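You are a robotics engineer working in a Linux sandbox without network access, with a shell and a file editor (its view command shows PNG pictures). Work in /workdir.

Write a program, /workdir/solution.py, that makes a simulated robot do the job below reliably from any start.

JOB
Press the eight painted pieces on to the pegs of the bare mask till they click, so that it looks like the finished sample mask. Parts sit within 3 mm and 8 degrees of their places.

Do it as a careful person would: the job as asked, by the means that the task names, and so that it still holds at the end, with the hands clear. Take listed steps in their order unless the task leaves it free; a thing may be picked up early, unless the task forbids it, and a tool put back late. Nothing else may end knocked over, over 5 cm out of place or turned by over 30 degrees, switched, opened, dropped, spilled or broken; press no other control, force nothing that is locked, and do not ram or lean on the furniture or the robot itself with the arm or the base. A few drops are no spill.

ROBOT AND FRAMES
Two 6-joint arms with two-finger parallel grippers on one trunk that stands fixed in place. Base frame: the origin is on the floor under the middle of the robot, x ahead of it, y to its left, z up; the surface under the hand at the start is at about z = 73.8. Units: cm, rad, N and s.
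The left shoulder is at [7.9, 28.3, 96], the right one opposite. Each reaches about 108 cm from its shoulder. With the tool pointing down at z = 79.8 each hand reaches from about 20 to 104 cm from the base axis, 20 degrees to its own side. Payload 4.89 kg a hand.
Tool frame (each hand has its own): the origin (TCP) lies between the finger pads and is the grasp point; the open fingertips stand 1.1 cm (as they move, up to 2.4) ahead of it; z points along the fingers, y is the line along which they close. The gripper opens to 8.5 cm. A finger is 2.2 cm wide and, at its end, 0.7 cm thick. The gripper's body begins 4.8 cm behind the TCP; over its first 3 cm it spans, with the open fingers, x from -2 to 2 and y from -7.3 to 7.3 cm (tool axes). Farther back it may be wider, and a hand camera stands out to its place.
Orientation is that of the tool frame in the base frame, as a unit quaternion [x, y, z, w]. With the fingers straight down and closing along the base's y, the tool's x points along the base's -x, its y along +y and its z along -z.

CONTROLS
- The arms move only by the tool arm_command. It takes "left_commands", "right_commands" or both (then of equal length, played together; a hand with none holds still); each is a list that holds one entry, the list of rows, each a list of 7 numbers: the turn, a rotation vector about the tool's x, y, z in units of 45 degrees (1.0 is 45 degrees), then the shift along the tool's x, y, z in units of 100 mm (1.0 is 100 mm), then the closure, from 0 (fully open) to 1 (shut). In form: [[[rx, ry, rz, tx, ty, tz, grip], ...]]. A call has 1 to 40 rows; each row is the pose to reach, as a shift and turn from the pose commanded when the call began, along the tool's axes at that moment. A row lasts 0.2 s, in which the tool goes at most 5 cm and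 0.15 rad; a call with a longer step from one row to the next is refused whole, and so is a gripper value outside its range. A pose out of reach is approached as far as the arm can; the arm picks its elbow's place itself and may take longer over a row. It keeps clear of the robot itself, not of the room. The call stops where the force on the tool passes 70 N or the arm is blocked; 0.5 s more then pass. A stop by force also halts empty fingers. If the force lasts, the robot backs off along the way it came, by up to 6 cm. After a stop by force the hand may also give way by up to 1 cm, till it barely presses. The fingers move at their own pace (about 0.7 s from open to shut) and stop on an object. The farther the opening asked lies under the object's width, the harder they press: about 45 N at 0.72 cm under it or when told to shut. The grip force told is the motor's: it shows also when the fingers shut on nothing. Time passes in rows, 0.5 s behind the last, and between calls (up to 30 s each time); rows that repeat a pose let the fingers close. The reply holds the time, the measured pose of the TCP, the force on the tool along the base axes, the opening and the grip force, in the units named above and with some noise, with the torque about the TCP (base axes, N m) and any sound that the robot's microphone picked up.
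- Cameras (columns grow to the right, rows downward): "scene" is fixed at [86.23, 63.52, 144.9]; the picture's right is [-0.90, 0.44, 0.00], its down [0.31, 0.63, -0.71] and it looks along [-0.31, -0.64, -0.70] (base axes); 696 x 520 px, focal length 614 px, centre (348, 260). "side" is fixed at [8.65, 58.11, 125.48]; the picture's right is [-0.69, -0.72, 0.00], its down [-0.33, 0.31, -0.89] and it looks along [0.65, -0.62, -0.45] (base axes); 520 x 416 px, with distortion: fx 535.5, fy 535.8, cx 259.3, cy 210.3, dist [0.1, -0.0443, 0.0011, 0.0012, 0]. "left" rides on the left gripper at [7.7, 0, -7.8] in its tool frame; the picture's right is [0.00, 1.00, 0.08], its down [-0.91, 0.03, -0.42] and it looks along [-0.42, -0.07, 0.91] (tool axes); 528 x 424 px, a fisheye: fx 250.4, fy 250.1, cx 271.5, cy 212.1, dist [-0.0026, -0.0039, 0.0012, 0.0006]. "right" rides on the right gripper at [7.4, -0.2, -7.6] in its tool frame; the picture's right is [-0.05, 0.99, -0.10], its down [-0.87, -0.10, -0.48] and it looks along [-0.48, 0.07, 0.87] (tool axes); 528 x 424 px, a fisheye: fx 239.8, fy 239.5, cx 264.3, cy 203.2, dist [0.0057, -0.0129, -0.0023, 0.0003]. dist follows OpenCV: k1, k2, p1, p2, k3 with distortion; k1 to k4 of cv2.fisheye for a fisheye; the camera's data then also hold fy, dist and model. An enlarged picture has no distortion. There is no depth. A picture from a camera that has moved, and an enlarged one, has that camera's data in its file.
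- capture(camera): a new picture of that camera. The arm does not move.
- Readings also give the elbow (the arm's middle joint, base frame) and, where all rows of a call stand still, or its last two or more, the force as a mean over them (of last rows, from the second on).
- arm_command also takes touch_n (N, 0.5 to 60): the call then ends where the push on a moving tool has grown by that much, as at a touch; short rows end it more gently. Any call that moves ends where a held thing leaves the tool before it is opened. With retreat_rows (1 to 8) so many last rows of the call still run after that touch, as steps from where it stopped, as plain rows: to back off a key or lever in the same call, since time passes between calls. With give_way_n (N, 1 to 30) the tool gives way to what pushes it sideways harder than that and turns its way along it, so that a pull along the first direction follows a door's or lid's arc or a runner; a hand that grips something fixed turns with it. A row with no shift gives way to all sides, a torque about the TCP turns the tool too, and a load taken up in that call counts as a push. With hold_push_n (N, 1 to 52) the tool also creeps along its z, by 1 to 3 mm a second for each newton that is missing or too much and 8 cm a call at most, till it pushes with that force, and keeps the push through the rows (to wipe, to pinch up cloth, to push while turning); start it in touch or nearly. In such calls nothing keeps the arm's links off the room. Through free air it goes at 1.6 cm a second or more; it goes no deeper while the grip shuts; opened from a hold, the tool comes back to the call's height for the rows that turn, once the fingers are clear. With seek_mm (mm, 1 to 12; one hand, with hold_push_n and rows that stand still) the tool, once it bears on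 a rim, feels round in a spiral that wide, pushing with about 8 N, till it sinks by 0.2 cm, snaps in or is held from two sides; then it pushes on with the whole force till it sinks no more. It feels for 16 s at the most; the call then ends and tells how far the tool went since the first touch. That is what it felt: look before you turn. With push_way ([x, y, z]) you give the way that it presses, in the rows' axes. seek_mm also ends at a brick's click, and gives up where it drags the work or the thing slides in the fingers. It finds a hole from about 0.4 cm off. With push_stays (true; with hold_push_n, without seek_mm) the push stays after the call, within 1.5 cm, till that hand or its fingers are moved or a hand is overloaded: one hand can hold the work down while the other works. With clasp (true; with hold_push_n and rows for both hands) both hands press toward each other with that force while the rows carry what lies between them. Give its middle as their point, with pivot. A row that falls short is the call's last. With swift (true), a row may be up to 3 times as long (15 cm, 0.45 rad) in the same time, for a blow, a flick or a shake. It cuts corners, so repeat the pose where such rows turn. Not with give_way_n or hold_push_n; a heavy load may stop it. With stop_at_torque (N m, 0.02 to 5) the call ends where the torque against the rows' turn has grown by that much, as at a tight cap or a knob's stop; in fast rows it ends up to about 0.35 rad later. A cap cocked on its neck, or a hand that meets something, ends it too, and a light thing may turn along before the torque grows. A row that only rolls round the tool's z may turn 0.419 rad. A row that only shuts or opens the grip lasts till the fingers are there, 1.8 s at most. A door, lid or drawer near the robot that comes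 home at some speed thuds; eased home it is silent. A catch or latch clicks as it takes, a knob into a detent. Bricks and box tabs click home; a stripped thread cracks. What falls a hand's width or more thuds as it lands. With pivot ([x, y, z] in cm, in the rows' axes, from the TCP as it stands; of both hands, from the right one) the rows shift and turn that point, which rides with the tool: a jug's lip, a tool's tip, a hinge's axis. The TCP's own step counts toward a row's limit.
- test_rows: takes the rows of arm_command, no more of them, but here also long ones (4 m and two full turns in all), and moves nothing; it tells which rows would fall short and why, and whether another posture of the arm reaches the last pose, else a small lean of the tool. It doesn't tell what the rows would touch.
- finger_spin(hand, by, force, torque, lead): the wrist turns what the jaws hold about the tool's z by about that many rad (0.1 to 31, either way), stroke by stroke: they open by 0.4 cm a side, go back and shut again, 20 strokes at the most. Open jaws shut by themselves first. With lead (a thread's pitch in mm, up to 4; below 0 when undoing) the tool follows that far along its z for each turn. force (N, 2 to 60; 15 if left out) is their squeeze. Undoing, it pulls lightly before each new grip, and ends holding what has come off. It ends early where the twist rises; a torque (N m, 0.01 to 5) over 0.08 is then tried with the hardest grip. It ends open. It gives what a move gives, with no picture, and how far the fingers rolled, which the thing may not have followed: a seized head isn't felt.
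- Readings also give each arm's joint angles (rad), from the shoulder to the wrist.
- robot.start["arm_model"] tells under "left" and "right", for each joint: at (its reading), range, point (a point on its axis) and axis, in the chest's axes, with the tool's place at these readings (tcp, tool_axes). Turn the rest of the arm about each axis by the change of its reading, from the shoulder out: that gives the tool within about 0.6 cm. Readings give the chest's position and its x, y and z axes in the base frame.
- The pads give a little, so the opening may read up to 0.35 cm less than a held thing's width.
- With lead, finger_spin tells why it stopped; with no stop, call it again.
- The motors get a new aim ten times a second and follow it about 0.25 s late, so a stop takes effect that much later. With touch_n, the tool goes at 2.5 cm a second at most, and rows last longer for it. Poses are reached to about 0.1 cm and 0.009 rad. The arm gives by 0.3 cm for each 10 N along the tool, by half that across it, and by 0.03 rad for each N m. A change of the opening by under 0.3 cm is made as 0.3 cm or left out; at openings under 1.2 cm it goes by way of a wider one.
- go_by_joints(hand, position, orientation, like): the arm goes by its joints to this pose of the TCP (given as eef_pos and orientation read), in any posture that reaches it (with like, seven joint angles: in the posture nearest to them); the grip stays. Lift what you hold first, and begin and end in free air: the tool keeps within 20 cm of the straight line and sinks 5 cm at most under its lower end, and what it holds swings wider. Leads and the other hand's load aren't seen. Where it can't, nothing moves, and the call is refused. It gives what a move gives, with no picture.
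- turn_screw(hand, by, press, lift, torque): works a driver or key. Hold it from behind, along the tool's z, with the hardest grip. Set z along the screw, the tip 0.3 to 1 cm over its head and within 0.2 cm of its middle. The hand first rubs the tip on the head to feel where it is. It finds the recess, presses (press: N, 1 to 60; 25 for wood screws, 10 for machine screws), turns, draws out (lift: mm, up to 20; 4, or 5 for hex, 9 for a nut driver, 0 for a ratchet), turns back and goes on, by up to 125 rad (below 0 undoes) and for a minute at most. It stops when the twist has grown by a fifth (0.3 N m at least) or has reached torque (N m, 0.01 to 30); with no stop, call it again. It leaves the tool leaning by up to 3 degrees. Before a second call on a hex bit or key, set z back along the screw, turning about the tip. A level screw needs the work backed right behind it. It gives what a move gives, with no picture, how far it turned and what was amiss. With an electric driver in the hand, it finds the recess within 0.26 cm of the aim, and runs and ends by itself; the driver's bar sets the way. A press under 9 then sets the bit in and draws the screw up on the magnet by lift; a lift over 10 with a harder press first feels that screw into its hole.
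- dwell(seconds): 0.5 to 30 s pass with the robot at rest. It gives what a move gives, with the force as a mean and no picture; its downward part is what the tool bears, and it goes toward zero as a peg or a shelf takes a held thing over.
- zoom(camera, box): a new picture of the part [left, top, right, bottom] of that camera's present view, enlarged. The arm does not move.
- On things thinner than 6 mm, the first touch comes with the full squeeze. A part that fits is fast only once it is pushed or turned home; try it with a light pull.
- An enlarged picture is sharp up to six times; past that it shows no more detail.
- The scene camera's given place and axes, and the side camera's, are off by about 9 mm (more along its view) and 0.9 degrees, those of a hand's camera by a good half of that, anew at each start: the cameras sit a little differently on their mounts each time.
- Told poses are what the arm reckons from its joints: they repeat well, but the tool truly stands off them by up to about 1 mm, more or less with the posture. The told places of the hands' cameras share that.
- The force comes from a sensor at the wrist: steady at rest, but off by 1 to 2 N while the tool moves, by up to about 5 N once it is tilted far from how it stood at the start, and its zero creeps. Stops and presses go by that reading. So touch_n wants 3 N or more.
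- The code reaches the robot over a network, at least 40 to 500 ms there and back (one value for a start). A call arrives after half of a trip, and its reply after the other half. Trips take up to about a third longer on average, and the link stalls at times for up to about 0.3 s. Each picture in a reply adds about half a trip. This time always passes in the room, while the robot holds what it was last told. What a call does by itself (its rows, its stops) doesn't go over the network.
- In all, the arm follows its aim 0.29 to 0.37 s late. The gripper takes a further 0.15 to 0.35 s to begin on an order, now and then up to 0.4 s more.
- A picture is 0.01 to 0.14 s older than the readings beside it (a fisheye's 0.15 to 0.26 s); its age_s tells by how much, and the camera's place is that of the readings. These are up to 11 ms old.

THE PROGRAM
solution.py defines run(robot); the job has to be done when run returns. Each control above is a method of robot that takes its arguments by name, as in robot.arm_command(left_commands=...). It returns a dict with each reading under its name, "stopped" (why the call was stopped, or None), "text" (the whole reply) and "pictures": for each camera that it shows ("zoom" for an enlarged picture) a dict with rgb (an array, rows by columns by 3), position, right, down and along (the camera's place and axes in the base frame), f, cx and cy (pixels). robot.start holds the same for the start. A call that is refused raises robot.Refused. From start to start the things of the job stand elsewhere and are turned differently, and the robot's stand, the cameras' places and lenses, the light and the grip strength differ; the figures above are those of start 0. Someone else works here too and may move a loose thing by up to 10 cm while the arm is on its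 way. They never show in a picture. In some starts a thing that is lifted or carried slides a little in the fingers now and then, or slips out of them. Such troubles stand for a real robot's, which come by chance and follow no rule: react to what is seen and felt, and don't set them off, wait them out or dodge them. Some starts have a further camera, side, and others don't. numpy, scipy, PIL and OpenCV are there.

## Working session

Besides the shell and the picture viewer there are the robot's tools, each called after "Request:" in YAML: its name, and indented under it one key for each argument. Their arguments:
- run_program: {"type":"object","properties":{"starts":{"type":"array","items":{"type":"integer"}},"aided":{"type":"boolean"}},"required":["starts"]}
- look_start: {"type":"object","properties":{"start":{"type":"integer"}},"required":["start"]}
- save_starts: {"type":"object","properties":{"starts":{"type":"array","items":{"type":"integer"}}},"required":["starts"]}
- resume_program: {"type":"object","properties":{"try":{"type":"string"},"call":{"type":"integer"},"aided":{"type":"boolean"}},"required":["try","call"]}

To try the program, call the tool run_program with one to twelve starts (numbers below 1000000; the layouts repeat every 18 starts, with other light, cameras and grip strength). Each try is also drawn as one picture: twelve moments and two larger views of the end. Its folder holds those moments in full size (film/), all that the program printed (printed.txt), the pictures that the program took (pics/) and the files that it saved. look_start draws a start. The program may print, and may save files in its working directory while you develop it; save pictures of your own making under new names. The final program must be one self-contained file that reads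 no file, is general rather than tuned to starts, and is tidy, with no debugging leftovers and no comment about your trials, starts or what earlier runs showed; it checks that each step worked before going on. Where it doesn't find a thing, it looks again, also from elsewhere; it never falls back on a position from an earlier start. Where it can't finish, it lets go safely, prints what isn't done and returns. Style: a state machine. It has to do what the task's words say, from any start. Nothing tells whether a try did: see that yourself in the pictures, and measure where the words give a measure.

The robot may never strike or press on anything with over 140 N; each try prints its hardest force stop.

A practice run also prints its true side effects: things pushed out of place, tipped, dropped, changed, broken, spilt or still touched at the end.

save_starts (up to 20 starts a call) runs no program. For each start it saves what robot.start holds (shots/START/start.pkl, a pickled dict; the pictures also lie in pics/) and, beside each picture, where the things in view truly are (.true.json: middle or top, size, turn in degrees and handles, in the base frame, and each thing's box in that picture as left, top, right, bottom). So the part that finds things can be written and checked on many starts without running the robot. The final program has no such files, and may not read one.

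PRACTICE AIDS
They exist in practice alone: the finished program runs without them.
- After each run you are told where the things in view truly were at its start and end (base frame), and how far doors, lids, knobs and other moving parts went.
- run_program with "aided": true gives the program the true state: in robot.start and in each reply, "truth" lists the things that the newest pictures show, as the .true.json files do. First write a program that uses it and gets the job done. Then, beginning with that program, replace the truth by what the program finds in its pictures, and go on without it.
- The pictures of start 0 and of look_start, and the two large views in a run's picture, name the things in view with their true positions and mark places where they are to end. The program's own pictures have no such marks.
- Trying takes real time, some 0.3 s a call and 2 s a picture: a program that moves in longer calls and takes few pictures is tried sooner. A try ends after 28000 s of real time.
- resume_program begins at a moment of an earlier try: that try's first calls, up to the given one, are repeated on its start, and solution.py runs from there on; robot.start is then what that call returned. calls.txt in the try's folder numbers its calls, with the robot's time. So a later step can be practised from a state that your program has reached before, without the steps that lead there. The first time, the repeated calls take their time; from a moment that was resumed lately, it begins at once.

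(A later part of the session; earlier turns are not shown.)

```bash
cd /workdir && wc -l src/*.py && cat src/60_world.py
```

```text
  105 src/10_base.py
  174 src/20_shapes.py
  278 src/30_vision.py
  179 src/40_arm.py
  155 src/50_table.py
   86 src/55_relief.py
  344 src/60_world.py
  488 src/70_job.py
 1809 total


@dataclass(eq=False)
class Piece:
    shape: Shape
    pose: np.ndarray
    quality: float
    fallen: bool = False  # it doesn't lie flat and face up on the table


@dataclass(eq=False)
class Seat:
    shape: Shape
    place: np.ndarray  # in the mask's drawing
    filled: bool = False
    clicked: bool = False
    seen: bool = False
    presses: int = 0

    @property
    def fault(self):
        checks = ((self.filled, "not fitted"), (self.clicked, "no click heard"),
                  (self.seen, "not seen in its place"))
        return next((fault for passed, fault in checks if not passed), None)


class World:
    """What is known of the table, the mask and the loose pieces."""

    def __init__(self):
        self.table, self.scale, self.calibrated = TABLE_GUESS, 1.0, False
        self.chart = self.mask = None
        self.seats = [Seat(shape, flat(x, y, yaw=yaw)) for shape, x, y, yaw in SEATS]
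        self.pieces, self.failed_grips = [], []
        self.clutter = np.zeros(GROUND.shape[:2], bool)  # things that are known to be no pieces

    def free_seats(self, shape=None):
        return [seat for seat in self.seats if not seat.filled and shape in (None, seat.shape)]

    def missing_shapes(self):
        return list(Counter(seat.shape for seat in self.free_seats())
                    - Counter(piece.shape for piece in self.pieces))

    def note(self, sightings, least_quality):
        """Take the best sightings of missing pieces as true."""
        for piece in sorted(sightings, key=lambda piece: -piece.quality):
            known = [other.pose for other in self.pieces] + [
                self.home(seat) for seat in self.seats if seat.filled]
            if (piece.quality > least_quality and piece.shape in self.missing_shapes()
                    and all(apart(piece.pose, pose) > 1.5 for pose in known)):
                self._add(piece)

    def _add(self, piece):
        for seat in self.free_seats(piece.shape):
            if self.sits_on(seat, piece.pose):
                seat.filled = True
                return
        self.pieces.append(piece)
        self.chart.erase(footprint(piece.shape, piece.pose, self.scale), 1.8)
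        if not self.missing_shapes():
            self.clutter = self.chart.things & ~self.chart.wide

    def sits_on(self, seat, pose):
        """Whether a piece with this pose has the seat's pegs in its holes, the right way round."""
        errors = inverse(self.home(seat) @ alike(seat.shape)) @ pose
        return any(norm(error[:2, 3]) < 0.28 and error[2, 3] < 0.9 and tilt_of(error) < 0.2
                   and abs(yaw_of(error)) < 0.135 for error in errors)

    def pegs(self):
        """The bare pegs, in the mask's drawing."""
        return np.array([apply(seat.place, at_height(hole))[:2] for seat in self.free_seats()
                         for hole in seat.shape.holes]).reshape(-1, 2)

    def home(self, seat):
        """The pose of a piece that is pressed home on this seat."""
        offset = (seat.place[:3, 3] + seat.shape.thickness * UP) * self.scale
        return self.mask @ flat(*offset, yaw_of(seat.place))

    def lying(self, shape, spot, yaw=0.0):
        return flat(*spot, self.table + shape.thickness * self.scale, yaw)

    def room(self, without=None, kit_only=False):
        heights = np.zeros(GROUND.shape[:2])
        if self.chart and not kit_only:
            heights += self.chart.heights
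        parts = [(piece.shape, piece.pose) for piece in self.pieces if piece is not without]
        if self.mask is not None:
            parts += [(MASK, self.mask)] + [(s.shape, self.home(s)) for s in self.seats if s.filled]
            pegs = at_height(self.pegs()[:, None] + circle(8, 0.18)) * self.scale
            heights[tuple(cells(apply(self.mask, pegs)).T)] = (
                MASK.thickness + PEG_PROFILE[-1, 1]) * self.scale
        for shape, pose in parts:
            top = apply(pose, shape.corners * self.scale)[:, 2].max() - self.table
            heights = np.maximum(heights, footprint(shape, pose, self.scale) * top)
        return Room(heights, self.table)


# ---------------------------------------------------------------- planning

TILTS = (0, 0.12, -0.12, 0.24, -0.24, 0.36, -0.36, 0.5, -0.5, 0.65, -0.65, 0.8, -0.8)
TIP_FLOOR = 0.25  # the fingertips stay this far above the back of the piece
PICK_PLAY, RELEASE_PLAY = 1.6, 0.7  # how much wider than the piece the fingers open
BODY_BOXES = [PALM_BOX, ((5.5, -2.3, -12), (10.7, 2.3, -6.8)), ((-5.3, -4, -20), (5.3, 4, -9))]
RELEASES = np.array(  # how the tool may lean when it lays a piece down
    [rigid(turn=(0, tilt, 0)) for tilt in TILTS + (1.0, 1.2, 1.35, 1.5)]
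    + [rigid(turn=(tilt, 0, 0)) for tilt in (0.45, -0.45, 0.9, -0.9)]) @ POINT_DOWN
DETOUR_COST = 1.2  # of laying a piece down on the way, to take it anew


@dataclass
class Grip:
    pose: np.ndarray  # of the tool, in the piece's frame
    width: float

    @property
    def opening(self):
        return min(self.width + PICK_PLAY, FULL_GAP)


@dataclass
class Plan:
    cost: float
    arm: Arm
    piece: Piece
    grip: Grip
    direct: bool


def cheapest(choices):
    return min(choices, key=lambda choice: choice[0])


def pinches(gap):
    """Tool poses that lean about their closing line, with their lowest corner at height zero."""
    return np.array([rigid((0, 0, 1.1 * abs(np.sin(tilt)) + np.cos(tilt)), (0, tilt, 0))
                     for tilt in TILTS]) @ flat(0, 0, fingertip(gap) - 1) @ POINT_DOWN


def straddle(frame, points, depth=np.inf):
    """For fingers that close along the frame's y on a solid with these points, at most so deep:
    the frame moved to between their tips, and the solid's width there."""
    local = apply(inverse(frame), points)
    between = local[np.abs(local[:, 0]) < 1.2]
    (_, near, bottom), (_, far, top) = between.min(0), between.max(0)
    return frame @ flat(0, (near + far) / 2, max(bottom + TIP_FLOOR, top - depth)), far - near


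def contact(foot, skin, normals):
    """How pads with `foot` between their tips meet a surface: how far askew they touch,
    which turns the piece, and how much of a wedge they hold, which squeezes it out."""
    local = apply(inverse(foot), skin)
    off_pads = (np.abs(local[:, 0]) > 1.1) | (local[:, 2] < 0.2)
    weights = softmax(np.outer((15, -15), local[:, 1]) - 200 * off_pads, axis=1)
    (far, near), ways = weights @ local, unit(weights @ normals @ foot[:3, :3])
    skew = np.arccos(np.clip([unit(far - near)[1], ways[0, 1], -ways[1, 1]], -1, 1)).max()
    return skew, norm(ways.mean(0))


def firm_grips(shape, scale):
    for (x, y, yaw), turn in product(FIRM_HOLDS[shape], np.arange(0, shape.period or 1, np.pi)):
        foot, width = straddle(flat(x * scale, y * scale, yaw=yaw + turn), shape.corners * scale)
        yield from (Grip(pose, width) for pose in foot @ pinches(width))


def loose_grips(piece, scale):
    """Grips from all sides that will do to move a piece, however it lies: groups of tool poses
    in the piece's frame, each with its width and a cost for how poorly it holds."""
    shape, upward = piece.shape, piece.pose[2, :3]
    solid = np.vstack([shape.skin, shape.corners]) * scale
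    square = [line for line in (*at_height(circle(36)), UP, -UP) if abs(line @ upward) < 0.72]
    level = [unit(line - line @ upward * upward) for line in square if abs(line @ upward) > 0.15]
    for closing in square + level:
        frame, along = rigid(solid.mean(0)), unit(np.cross(closing, upward))
        frame[:3, :3] = np.c_[along, closing, np.cross(along, closing)]
        length = apply(inverse(frame), solid)[:, 0]
        for aside, depth in product(span(shape.radius, 0.7), (1.8, 0.7)):
            if length.min() + 0.3 < aside < length.max() - 0.3:
                foot, width = straddle(frame @ flat(aside, 0), solid, depth)
                skew, wedge = contact(foot, shape.skin * scale, shape.skin_normals)
                cost = 3 * skew ** 2 + 20 * wedge ** 2 + 0.25 / depth + 0.08 * (abs(aside) + width)
                if wedge < 0.22 and width + 1 < FULL_GAP:
                    yield foot @ pinches(width), width, cost


def righting(grip_poses):
    """For each grip and each of the releases, a cost for how far from face up the piece ends."""
    tilt = np.arccos(np.clip(grip_poses[..., 2, :3] @ RELEASES[:, 2, :3].T, -1, 1))
    lean, finger_beneath = np.arccos(-RELEASES[:, 2, 2]), np.abs(RELEASES[:, 2, 1])
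    return np.interp(tilt, (0, 1.0, 1.3), (0, 0.8, 4.5)) + 0.3 * lean + 1.5 * finger_beneath ** 2


def alike(shape):
    """The turns that leave a piece looking the same."""
    return np.array([flat(0, 0, yaw=yaw) for yaw in np.arange(0, 6.2, shape.period or np.pi / 12)])


def carried(poses, points):
    return points @ poses[:, :3, :3].transpose(0, 2, 1) + poses[:, None, :3, 3]


def box_points(box, step):
    axes = [np.linspace(low, high, int((high - low) / step) + 2) for low, high in zip(*box)]
    return np.stack(np.meshgrid(*axes), -1).reshape(-1, 3)


def crowding(arm, room, poses, gap):
    """A cost for how near the fingers, the hand and the arm come to other things and the table."""
    boxes, cost = finger_boxes(gap), 0
    for box in boxes[0::4] + boxes[1::4]:
        points = carried(poses, box_points(box, 0.6))
        clear = room.clearance(points).min(1)
        cost += (5 * np.clip(0.1 - clear, 0, 1) + 0.03 * np.clip(2 - clear, 0, 2)
                 + 15 * np.maximum(room.table + 0.1 - points[..., 2].min(1), 0))
    for box in boxes[2::4] + boxes[3::4] + BODY_BOXES:
        points = carried(poses, box_points(box, 3.0))
        cost += (0.6 * np.clip(1.5 - room.clearance(points).min(1), 0, 4)
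                 + 3 * np.maximum(room.table + 0.7 - points[..., 2].min(1), 0))
    links = arm.joints(poses)[0] - 5 * UP
    return cost + (0.4 * np.clip(7 - room.clearance(links), 0, 6)
                   + np.maximum(room.table + 2 - links[..., 2], 0)).sum(1)


def effort(arm, room, poses, gap, upright=1.0, watched=True):
    """A cost for working at each of the tool poses; infinite where they are out of reach.
    `upright` weighs the tool's lean; `watched` asks for a good view from the hand's camera."""
    cost, able = np.full(len(poses), np.inf), arm.reaches(poses)
    poses = poses[able]
    _, spare, roll = arm.joints(poses)
    lean = np.arccos(np.clip(-poses[:, 2, 2], -1, 1))
    sight = np.arccos(poses[:, 2, :3] @ unit(arm.camera))
    cost[able] = (crowding(arm, room, poses, gap) + upright * lean * (0.6 + lean)
                  + watched * 3 * np.maximum(sight - 0.95, 0) + 0.05 * np.maximum(4 - spare, 0)
                  + 0.02 * roll ** 2 + 0.02 * np.maximum(-arm.side * poses[:, 1, 3] - 10, 0))
    return cost


def picking(world, arm, room, poses, width, watched):
    """A cost for taking a thing of this width at each of the tool poses. Nothing else
    should come between the fingers, and a grip that has failed is rather not repeated."""
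    gap, tip = min(width + PICK_PLAY, FULL_GAP), fingertip(width)
    jaws = box_points(((-1.1, -gap / 2, tip - 0.8), (1.1, gap / 2, tip)), 0.4)
    cost = (effort(arm, room, poses, gap, watched=watched)
            + 10 * np.clip(0.2 - room.clearance(carried(poses, jaws)).min(1), 0, 0.3))
    for failed in world.failed_grips:
        offset = inverse(failed) @ poses
        cost += 1.5 * ((norm(offset[:, :3, 3]) < 1.5) & (np.abs(offset[:, 1, 1]) > 0.93))
    return cost


def best_seat(world, arm, room, shape, grip):
    """The cost, the seat and the turn on it that suit a grip best."""
    options = list(product(world.free_seats(shape), alike(shape)))
    poses = np.array([world.home(seat) @ turn for seat, turn in options]) @ grip.pose
    costs = effort(arm, room, poses, grip.width + RELEASE_PLAY)
    return costs.min(), *options[costs.argmin()]


def seatings(world, arms, room, shape):
    """For each arm and firm grip: the cost of setting the piece on, the arm and the grip."""
    return [(best_seat(world, arm, room, shape, grip)[0], arm, grip)
            for arm in arms for grip in firm_grips(shape, world.scale)]


def plan_piece(world, arms, piece):
    """The cheapest way to take a piece, for its seat or else for a better lie on the table."""
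    room, shape = world.room(without=piece), piece.shape
    firm, plans = seatings(world, arms, room, shape), []
    detour = cheapest(firm)[0] + DETOUR_COST

    def consider(arm, poses, width, afterwards, direct):
        costs = picking(world, arm, room, piece.pose @ poses, width, not piece.fallen) + afterwards
        plans.append(Plan(costs.min(), arm, piece, Grip(poses[costs.argmin()], width), direct))

    if not piece.fallen:
        for cost, arm, grip in firm:
            consider(arm, alike(shape) @ grip.pose, grip.width, min(cost, detour), cost < detour)
    if all(plan.cost > detour for plan in plans):
        for arm, (poses, width, cost) in product(arms, loose_grips(piece, world.scale)):
            consider(arm, poses, width, cost + righting(poses).min(1) + detour, False)
    return min(plans, key=lambda plan: plan.cost)


def plan_press(world, arms, at_hand, seat):
    """An arm and a tool pose, as upright as can be, with the shut fingertips on a seated piece."""
    room, home, choices = world.room(), world.home(seat), []
    for tilt in TILTS:
        edge = flat(-0.9 * np.sign(tilt), 0, fingertip(0)) @ POINT_DOWN
        poses = home @ alike(EYE) @ rigid(turn=(0, tilt, 0)) @ edge
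        for arm in arms:
            rolling = np.abs(arm.joints(poses)[2] - arm.joints(arm.pose)[2])
            costs = (effort(arm, room, raised(poses, 0.4), 0) + 5 * abs(tilt) + 0.1 * rolling
                     + 0.5 * (arm is not at_hand))
            choices.append((costs.min(), arm, poses[costs.argmin()]))
    return cheapest(choices)[1:]


def plan_release(world, arms, holder, shape, grip):
    """A tool pose that leaves the held piece on the bare table, face up if the grip allows it,
    at a place from which it is easily taken to its seat."""
    room, choices = world.room(), []
    _, taker, next_grip = cheapest(seatings(world, arms, room, shape))
    spots = MIDDLE + grid(span(24, 3), span(42, 3)).reshape(-1, 2)
    clear = room.clearance(at_height(spots, world.table))
    site = (0.02 * norm(spots - holder.pose[:2, 3]) + 0.5 * np.maximum(shape.radius + 4 - clear, 0)
            + 0.1 * np.maximum(norm(spots - taker.base[:2]) - 84, 0))
    misses = righting(grip.pose)
    for index in np.argsort(misses)[:4]:
        lean = np.arccos(-RELEASES[index, 2, 2])
        lie = rigid(turn=turn_of(RELEASES[index] @ inverse(grip.pose)))
        height = world.table - apply(lie, shape.corners * world.scale)[:, 2].min()
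        reach, drops = (84, (0,)) if lean < 0.85 else (62, (0, 1, 2, 3, 4))
        costs = site + 0.1 * np.maximum(norm(spots - holder.base[:2]) - reach, 0) + misses[index]
        best, yaws = np.argsort(costs)[:80], span(3, 0.5)
        poses = np.array([flat(*spot, height, yaw) @ lie for spot in spots[best] for yaw in yaws])
        lying = np.array([world.lying(shape, pose[:2, 3], yaw_of(pose)) for pose in poses])
        retaking = [effort(taker, room, lying @ turn @ next_grip.pose, next_grip.opening)
                    for turn in alike(shape)[::1 if shape.period else 6]]
        costs = np.repeat(costs[best], len(yaws)) + np.min(retaking, axis=0, initial=2)
        for drop in drops:
            tools = raised(poses, drop) @ grip.pose
            total = costs + effort(holder, room, tools, grip.opening, upright=0, watched=False)
            choices.append((total.min() + 0.15 * drop, tools[total.argmin()]))
    return cheapest(choices)[1]


def route(arm, room, goal, ceiling, load=None):
    """A way up, across and down to the goal, as low as the things on the table allow.
    `load` holds the corners of a carried piece, in the tool frame."""
    start, ways = arm.pose, []
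    lowest = max(start[2, 3], goal[2, 3])
    for height in np.r_[lowest, np.arange(lowest + 3, ceiling, 3)]:
        over = [arm.within_reach(raised(pose, height - pose[2, 3])) for pose in (start, goal)]
        across = arm.between(*over, step=2.0)
        cost = crowding(arm, room, raised(across, -0.7), max(arm.gap, arm.opening)).max()
        if load is not None:
            cost += np.clip(1 - room.clearance(carried(across, load) - 0.7 * UP).min(), 0, 2)
        ways.append((cost + 0.01 * height, [start, *over, goal]))
        if cost < 0.03:
            break
    corners, poses = cheapest(ways)[1], []
    for here, there in zip(corners, corners[1:]):
        if not np.allclose(here, there, atol=1e-3):
            poses += poses[-1:] + list(arm.between(here, there))
    return poses or [goal]
```

```bash
cd /workdir && cat src/70_job.py
```

```text
# ------------------------------------------------------- the state machine

OVERVIEW = 36.0  # height of the TCP above the table that is clear of everything on it
LOOK_HEIGHT, SEAT_HOVER = 5.0, 3.2
ON_PEGS = 0.6  # a piece that is less than this above its place has the pegs in its holes
MASK_STRAY = 11.0  # how far from its last place the mask is sought
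LUMP_FITS = 0.3
RELIEF_RADIUS = 17.0
TOO_HEAVY = 1.8  # for a piece by itself
PRESS_FORCES = (12, 22, 31, 39, 46, 52, 52)
CALIBRATION_VIEWS = (  # distance, roll, sideways and outward lean, aside
    (34, 0, 0, 0.25, 0), (25, 1.3, 0.3, 0.2, 0), (25, 0, 0, 0.25, 0.4),
    (25, 0, 0, 0.5, 0), (25, 0, 0, 0.25, -0.4), (25, -1.3, -0.3, 0.2, 0))


class State(Enum):
    SURVEY = auto()
    FIND_MASK = auto()
    CALIBRATE = auto()
    FIND_PIECES = auto()
    FIND_FALLEN = auto()
    CHOOSE = auto()
    APPROACH = auto()
    GRASP = auto()
    CARRY = auto()
    ALIGN = auto()
    FOLLOW_MASK = auto()
    SET_ON = auto()
    INSPECT = auto()
    PRESS = auto()
    PUT_DOWN = auto()
    RECOVER = auto()
    FINAL_CHECK = auto()
    GIVE_UP = auto()
    FINISH = auto()
    END = auto()


# How often a state may be entered without a further piece getting home.
PATIENCE = {State.SURVEY: 10, State.CALIBRATE: 4, State.APPROACH: 16, State.ALIGN: 20,
            State.RECOVER: 12, State.FINAL_CHECK: 6}
AFTER_SETBACK = {State.GIVE_UP: State.FINISH, State.FINISH: State.END}


class Setback(Exception):
    """A move did not get to its end."""


class Job:
    """Each state is a method that does one step, checks it and names the next state."""

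    def __init__(self, robot):
        self.robot, self.world = robot, World()
        self.arms = [Arm(robot, "left"), Arm(robot, "right")]
        self.arm = self.arms[0]  # the one at work; the other waits aside
        self.visits, self.most_done = Counter(), 0
        self.overviews = []
        self.plan = self.grip = self.seat = self.turn = self.last_handled = None
        self.misses = 0

    def run(self):
        state = State.SURVEY
        while state is not State.END:
            done = sum(seat.clicked for seat in self.world.seats)
            if done > self.most_done:
                self.visits, self.most_done = Counter(), done
            self.visits[state] += 1
            if self.visits[state] > PATIENCE.get(state, 60):
                state = State.GIVE_UP
            try:
                state = getattr(self, state.name.lower())()
            except (Setback, self.robot.Refused) as trouble:
                print(f"{state.name.lower()} was cut short: {trouble}")
                state = AFTER_SETBACK.get(state, State.RECOVER)
        self.report()

    def report(self):
        undone = [f"{seat.shape.name} ({seat.fault})" for seat in self.world.seats if seat.fault]
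        print("Not done: " + ", ".join(undone) if undone else "All eight pieces are pressed home.")

    # ---- moving and looking

    def go(self, arm, goal, settle=0):
        world, load = self.world, None
        if self.grip and arm is self.arm:
            load = apply(inverse(self.grip.pose), self.plan.piece.shape.corners * world.scale)
        poses = route(arm, world.room(), arm.within_reach(goal), world.table + OVERVIEW, load)
        self.insist(arm.follow(poses, settle))

    @staticmethod
    def insist(stopped):
        if stopped:
            raise Setback(stopped)

    def park(self, arm):
        aside = flat(42, 46 * arm.side, self.world.table + OVERVIEW) @ POINT_DOWN
        if apart(arm.pose, aside) > 2:
            self.go(arm, aside)

    def travel(self, arm, goal):
        """Bring an arm to rest at a pose, with the other one out of the way."""
        for other in self.arms:
            if other is not arm:
                self.park(other)
        self.arm = arm
        self.go(arm, goal, settle=3)

    def rise(self, height, settle=0):
        arm = self.arm
        self.insist(arm.move(arm.within_reach(raised(arm.pose, height)), 1.5, settle))

    def let_go(self):
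        arm = self.arm
        self.last_handled = (arm.pose @ inverse(self.grip.pose) if self.grip else arm.pose)[:2, 3]
        self.grip = None
        arm.set_gap(arm.gap + PICK_PLAY)
        self.insist(arm.move(arm.within_reach(raised(arm.pose @ flat(0, 0, -3.5), 0.3)), 0.7))
        self.rise(LOOK_HEIGHT)

    def lay_aside(self):
        """Lay the held piece on a bare part of the table."""
        goal = plan_release(self.world, self.arms, self.arm, self.plan.piece.shape, self.grip)
        self.travel(self.arm, raised(goal, 3))
        self.arm.move(raised(goal, -0.5), 0.2, touch_n=4)
        self.let_go()

    def overlook(self, pose, radius):
        """An enlarged picture of a place on the table from high above."""
        arm, point = self.arm, pose[:3, 3]
        sight = unit(apply(inverse(arm.pose), point) - arm.camera)
        steep = -(arm.pose[:3, :3] @ sight)[2] > 0.85
        if not (steep and abs(sight[1]) < 0.45 and -0.35 < sight[0] < 0.2 and radius < 10):
            arm = arm if self.grip else min(self.arms, key=lambda arm: norm(arm.base - point))
            goal = arm.looking_at(point, 43, lean=(0, 0.15))
            self.travel(arm, raised(goal, self.world.table + OVERVIEW - goal[2, 3]))
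        return arm.zoom_on(pose, radius)

    def face(self, pose):
        """An enlarged picture of a fallen piece; from the side, if it stands on edge."""
        arm, point, normal = self.arm, pose[:3, 3], pose[:3, 2]
        if abs(normal[2]) < 0.6:
            outward = at_height(unit((point - arm.base)[:2]))
            lean = 0.55 * np.array([np.cross(UP, outward), outward]) @ normal
            self.travel(arm, arm.looking_at(point, 50, lean=lean * np.sign(lean[1])))
        return arm.zoom_on(pose, 7.5)

    def track_mask(self, view, reaches):
        """Bring the mask's pose up to date if it lies about where it lay. Gives the fit's quality."""
        world = self.world
        covers = [(seat.shape, world.home(seat)) for seat in world.seats if seat.filled]
        if self.grip:
            covers.append((self.plan.piece.shape, view.tool @ inverse(self.grip.pose)))
        edges = mask_edges(view, world.mask, world.scale, world.pegs())
        for shape, pose in covers:
            edges = edges[~view.behind(apply(world.mask, edges.points * world.scale),
                                       apply(pose, shape.corners * world.scale))]
        found = fit(view, edges, world.scale,
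                    world.lying(MASK, world.mask[:2, 3], yaw_of(world.mask)), LYING, reaches)
        if found.quality > MASK_GLIMPSED:
            world.mask = found.pose
        return found.quality

    def seek_mask(self, spot, reach):
        world = self.world
        guess = world.lying(MASK, spot)
        found = find_mask(self.overlook(guess, MASK.radius + reach), world.scale, guess,
                          world.pegs(), reach, LYING if world.calibrated else UNSCALED)
        if found.quality > MASK_SEEN:
            world.mask = found.pose
        return found.quality > MASK_SEEN

    def look_for_pieces(self, spot, reach):
        """Fit each missing kind of piece, face up on the table, near a spot."""
        world, sightings = self.world, []
        view = self.overlook(world.lying(EYE, spot), 7.5)
        for shape in world.missing_shapes():
            found = find_piece(view, shape, world.scale, world.lying(shape, spot), reach)
            sightings.append(Piece(shape, found.pose, found.quality))
        return sightings

    def look_for_fallen(self, spot):
        """Fit each missing kind of piece to whatever sticks up unaccounted for round a spot."""
        world, sightings = self.world, []
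        middle = flat(*spot, world.table)
        views = [self.overlook(middle, RELIEF_RADIUS)]
        for shift in circle(4, 7.0):
            self.go(self.arm, flat(*shift) @ views[0].tool, settle=3)
            views.append(self.arm.zoom_on(middle, RELIEF_RADIUS))
        surface = relief(views, middle[:3, 3], RELIEF_RADIUS)
        for lump, shape in product(lumps(surface, world.room(kit_only=True)), world.missing_shapes()):
            form = fit_lump(lump, views[0].origin, shape, world.scale, world.table)
            if form.quality > LUMP_FITS and world.clutter[tuple(cells(lump).T)].mean() < 0.6:
                pose = tell_faces(self.face(form.pose), shape, world.scale, form.pose)
                sightings.append(Piece(shape, pose, form.quality, fallen=True))
        return sightings

    def examine(self, view, seat):
        """Note whether a seat's piece is seen in its place. Gives the quality of its fit."""
        world = self.world
        found = refine_piece(view, seat.shape, world.scale, world.home(seat), HELD)
        seat.seen = found.quality > PIECE_SEEN and world.sits_on(seat, found.pose)
        return found.quality

    def listen(self):
        """A snap tells that the piece at hand went home, a pop that it came loose again."""
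        for sound in self.arm.heard:
            if sound in ("snap", "click", "pop"):
                self.seat.clicked = sound != "pop"
        self.arm.heard = []

    # ---- states

    def survey(self):
        """Picture the whole table, from other places each time."""
        shift = polar(5.0, 2.4 * self.visits[State.SURVEY]) * (self.visits[State.SURVEY] > 1)
        self.overviews = []
        for arm in sorted(self.arms, key=lambda arm: arm is not self.arm):
            arm.opening = FULL_GAP
            for x, y, lean in ((-16, 38, 0), (10, 38, 0.25), (10, 12, 0.25), (-16, 12, 0)):
                place = MIDDLE + shift + (x, y * arm.side)
                self.travel(arm, rigid((*place, self.world.table + OVERVIEW), (0, -lean, 0))
                            @ POINT_DOWN)
                self.overviews.append(arm.capture())
        self.world.chart, self.world.pieces = Chart(self.overviews, self.world.table), []
        return State.FIND_MASK

    def find_mask(self):
        world = self.world
        spots = [(spot, 4) for spot in world.chart.mask_spots()]
        if world.calibrated:
            spots.insert(0, (world.mask[:2, 3], MASK_STRAY))
        if not any(self.seek_mask(spot, reach) for spot, reach in spots):
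            return State.SURVEY
        world.chart.erase(footprint(MASK, world.mask, world.scale), 2.0)
        return State.FIND_PIECES if world.calibrated else State.CALIBRATE

    def calibrate(self):
        """Views of the mask from all round tell its size, its height and how the cameras sit."""
        world, sightings = self.world, []
        guess = world.lying(MASK, world.mask[:2, 3])
        for arm in sorted(self.arms, key=lambda arm: arm is not self.arm):
            for distance, roll, sideways, outward, aside in CALIBRATION_VIEWS:
                poses = np.array([arm.looking_at(guess[:3, 3], distance, roll,
                                                 (sideways, outward + more), aside)
                                  for more in np.arange(0, 0.4, 0.05)])
                for pose in poses[arm.reaches(poses)][:1]:
                    self.travel(arm, pose)
                    view = arm.zoom_on(guess, MASK.radius + 1.5)
                    found = find_mask(view, 1.0, guess, world.pegs(), 4, UNSCALED)
                    if found.quality > 0.55:
                        sightings.append((view, found))
        if any(sum(view.arm is arm for view, _ in sightings) < 3 for arm in self.arms):
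            return State.SURVEY
        mask, scale, fixes, misfit = calibrate(sightings)
        if misfit > 0.3:
            return State.SURVEY
        for arm in self.arms:
            arm.camera_fix = fixes[arm]
        world.mask, world.scale, world.calibrated = mask, scale, True
        world.table = mask[2, 3] - MASK.thickness * scale
        world.chart = Chart(self.overviews, world.table)
        world.chart.erase(footprint(MASK, mask, scale), 2.0)
        return State.FIND_PIECES

    def find_pieces(self):
        """Look closely at the small things on the table."""
        world, chart, sightings = self.world, self.world.chart, []

        def search(spots, reach):
            for spot in sorted(spots, key=lambda spot: -self.arm.side * spot[1]):
                if world.missing_shapes() and norm(spot - MIDDLE) < 60:
                    sightings.extend(self.look_for_pieces(spot, reach))
                    world.note(sightings, PIECE_SEEN)

        search(chart.lone_spots(), 2.5)
        search(chart.cluster_spots(), 4)
        world.note(sightings, PIECE_GLIMPSED)
        return State.FIND_FALLEN if world.missing_shapes() else State.CHOOSE

    def find_fallen(self):
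        """A piece that is still missing may lie on the mask, on its edge or face down."""
        world = self.world
        if not self.seek_mask(world.mask[:2, 3], MASK_STRAY):
            return State.SURVEY
        spots = [self.last_handled] if self.last_handled is not None else []
        spots.append(world.mask[:2, 3])
        if not world.pieces:
            spots += list(MIDDLE + grid((-15, 15), (-13, 13, -39, 39)).reshape(-1, 2))
        for spot in spots:
            if world.missing_shapes():
                world.note(self.look_for_fallen(spot), LUMP_FITS)
        return State.CHOOSE

    def choose(self):
        world, plans = self.world, []
        if not world.free_seats():
            return State.FINAL_CHECK
        order = [seat.shape for seat in world.free_seats()]
        for piece in sorted(world.pieces, key=lambda p: (not p.fallen, order.index(p.shape))):
            if piece.shape is CREST and any(plan.piece.shape is BROW for plan in plans):
                continue  # it would leave too little room for the fingers that hold the brow
            plan = plan_piece(world, self.arms, piece)
            if np.isfinite(plan.cost):
                plans.append(plan)
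            if plan.cost < (np.inf if piece.fallen else 1.5):
                break
        if not plans:
            return State.SURVEY
        self.plan = min(plans, key=lambda plan: plan.cost)
        return State.APPROACH

    def approach(self):
        """Hover over the piece and see that it is still there."""
        arm, piece, grip = self.plan.arm, self.plan.piece, self.plan.grip
        arm.opening = grip.opening
        self.travel(arm, raised(piece.pose @ grip.pose, LOOK_HEIGHT))
        self.last_handled = piece.pose[:2, 3]
        if piece.fallen:
            return State.GRASP
        view = arm.zoom_on(piece.pose, piece.shape.radius + 1.5)
        found = refine_piece(view, piece.shape, self.world.scale, piece.pose, LYING, 0.8)
        if found.quality < PIECE_SEEN:
            return State.SURVEY
        turned, piece.pose = norm(turn_of(inverse(piece.pose) @ found.pose)), found.pose
        return State.CHOOSE if turned > 0.15 else State.GRASP

    def grasp(self):
        """Shut the fingers on the piece; its width and its weight tell that they hold it alone."""
        arm, world, piece, grip = self.arm, self.world, self.plan.piece, self.plan.grip
        goal = piece.pose @ grip.pose
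        above, tare = raised(goal, 2.0), arm.weigh() if piece.fallen else None
        world.failed_grips.append(goal)  # till it has proved good
        self.insist(arm.follow([*arm.between(arm.pose, above, 0.5), *arm.between(above, goal, 0.4)],
                               settle=1, touch_n=8))
        arm.set_gap(grip.width - 1.2 if piece.fallen else 0)  # shut, they might ride up on it
        least = grip.width - 0.5 if self.plan.direct else arm.opening + 0.25
        arm.opening, held = 0, Grip(inverse(piece.pose) @ arm.pose, arm.gap)
        if not (arm.holds and least < arm.gap < grip.width + 0.3):
            return State.RECOVER
        if piece.fallen:
            self.rise(2.0)
            if arm.weigh() - tare > TOO_HEAVY:
                arm.move(goal, 0.3, touch_n=5)
                return State.RECOVER
        world.failed_grips.pop()
        world.pieces.remove(piece)
        self.grip, self.misses = held, 0
        self.rise(LOOK_HEIGHT)
        return State.CARRY if self.plan.direct else State.PUT_DOWN

    def carry(self):
        world = self.world
        cost, self.seat, self.turn = best_seat(world, self.arm, world.room(),
                                               self.plan.piece.shape, self.grip)
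        if cost > self.plan.cost + 3:
            return State.PUT_DOWN
        self.travel(self.arm, raised(world.home(self.seat) @ self.turn @ self.grip.pose, SEAT_HOVER))
        return State.ALIGN

    def align(self):
        """Measure the pegs and the held piece in one picture."""
        arm, world, shape = self.arm, self.world, self.seat.shape
        if self.track_mask(arm.capture(), (0.5, 0.25, 0.12)) < MASK_GLIMPSED:
            return State.FOLLOW_MASK
        held = arm.pose @ inverse(self.grip.pose)
        view = arm.zoom(np.vstack([apply(held, at_height(shape.rim * 1.3)),
                                   apply(world.home(self.seat), at_height(circle(12, 6.5), -1))]))
        self.track_mask(view, (0.18, 0.12, 0.08))
        found = refine_piece(view, shape, world.scale, held, HELD, 0.8)
        if found.quality < PIECE_SEEN:
            return State.PUT_DOWN
        self.grip.pose = inverse(found.pose) @ arm.pose
        goal = world.home(self.seat) @ self.turn @ self.grip.pose
        shifted = apart(goal, arm.pose) > 1.5 or norm(turn_of(inverse(goal) @ arm.pose)) > 0.2
        return State.CARRY if shifted or not arm.reaches(goal, 0.2, 0.02) else State.SET_ON

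    def set_on(self):
        """Lower the holes over the pegs, and let go once the piece has sunk on to them."""
        arm = self.arm
        goal = self.world.home(self.seat) @ self.turn @ self.grip.pose
        for height in (2.3, 1.55):
            self.insist(arm.move(raised(goal, height), 0.4))
        arm.heard = []
        touched = arm.follow([raised(goal, z) for z in np.arange(1.45, -0.6, -0.12)], touch_n=5)
        if arm.holds and arm.pose[2, 3] - goal[2, 3] > ON_PEGS:
            arm.push_down(8, seek_mm=3)
            arm.ease()
        if arm.holds and (not touched or arm.pose[2, 3] - goal[2, 3] > ON_PEGS):
            self.misses += 1
            self.rise(goal[2, 3] + SEAT_HOVER - arm.pose[2, 3], settle=3)
            return State.ALIGN if self.misses < 4 else State.PUT_DOWN
        arm.set_gap(self.grip.width + RELEASE_PLAY)
        self.grip, self.seat.filled, self.seat.presses = None, True, 0
        self.rise(LOOK_HEIGHT, settle=3)
        return State.INSPECT

    def inspect(self):
        """See whether the piece is on its pegs, and whether it wants pressing."""
        seat, world = self.seat, self.world
        self.listen()
        view = self.arm.zoom_on(world.home(seat), 6.5)
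        tracked = self.track_mask(view, (0.4, 0.2, 0.1)) > MASK_GLIMPSED
        self.examine(view, seat)
        if not (tracked and seat.seen):
            return State.FINAL_CHECK
        return State.PRESS if seat.presses < (1 if seat.clicked else 3) else State.CHOOSE

    def press(self):
        """Push on the piece with the shut fingers, harder and harder till it clicks."""
        seat = self.seat
        arm, touch = plan_press(self.world, self.arms, self.arm, seat)
        arm.opening = 0
        self.travel(arm, raised(touch, 2.5))
        seat.presses += 1
        if arm.move(raised(touch, -0.6), 0.2, touch_n=3):
            yielded = np.zeros(3)
            for force in PRESS_FORCES:
                aside = SIDEWAYS_GIVE * at_height(arm.force[:2])  # keeps the push straight
                yielded += aside
                stopped = arm.push_down(force, aside)
                self.listen()
                if seat.clicked or stopped:
                    break
            else:
                arm.move(raised(arm.pose, -0.55), 0.1, settle=3)
            arm.ease(-yielded)
        self.rise(1.5)
        arm.opening = 4.0
        self.rise(LOOK_HEIGHT - 2.5, settle=3)
        return State.INSPECT

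    def follow_mask(self):
        """The mask is no longer where it lay."""
        if self.seek_mask(self.world.mask[:2, 3], MASK_STRAY):
            return State.CARRY
        return State.PUT_DOWN

    def put_down(self):
        """Lay the held piece aside, to take it anew."""
        self.lay_aside()
        self.world.note(self.look_for_pieces(self.last_handled, 4), PIECE_GLIMPSED)
        return State.FIND_FALLEN

    def recover(self):
        """After a move that went wrong: free the hand and look at everything anew."""
        self.arm.rest()
        if self.grip and self.arm.holds:
            self.rise(3)
            return State.PUT_DOWN
        self.let_go()
        return State.SURVEY

    def final_check(self):
        """Look at the whole mask: every piece must sit in its place and must have clicked."""
        world = self.world
        if not self.seek_mask(world.mask[:2, 3], MASK_STRAY):
            return State.SURVEY
        for seat in world.seats:
            if seat.filled:
                quality = self.examine(self.arm.zoom_on(world.home(seat), 6), seat)
                seat.clicked = seat.clicked and quality > PIECE_GONE
                seat.filled = seat.seen or seat.clicked
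        for self.seat in world.seats:
            if self.seat.filled and not self.seat.clicked and self.seat.presses < 3:
                return State.PRESS
        return State.SURVEY if world.free_seats() else State.FINISH

    def give_up(self):
        if self.grip:
            self.lay_aside()
        return State.FINISH

    def finish(self):
        """Leave the hands empty and clear of the work."""
        arm = self.arm
        if arm.holds:
            low = raised(arm.pose, self.world.table + fingertip(0) - arm.pose[2, 3])
            arm.move(low, 0.4, touch_n=4)
            self.let_go()
        for arm in sorted(self.arms, key=lambda arm: arm is not self.arm):
            self.park(arm)
        return State.END


def run(robot):
    Job(robot).run()
```

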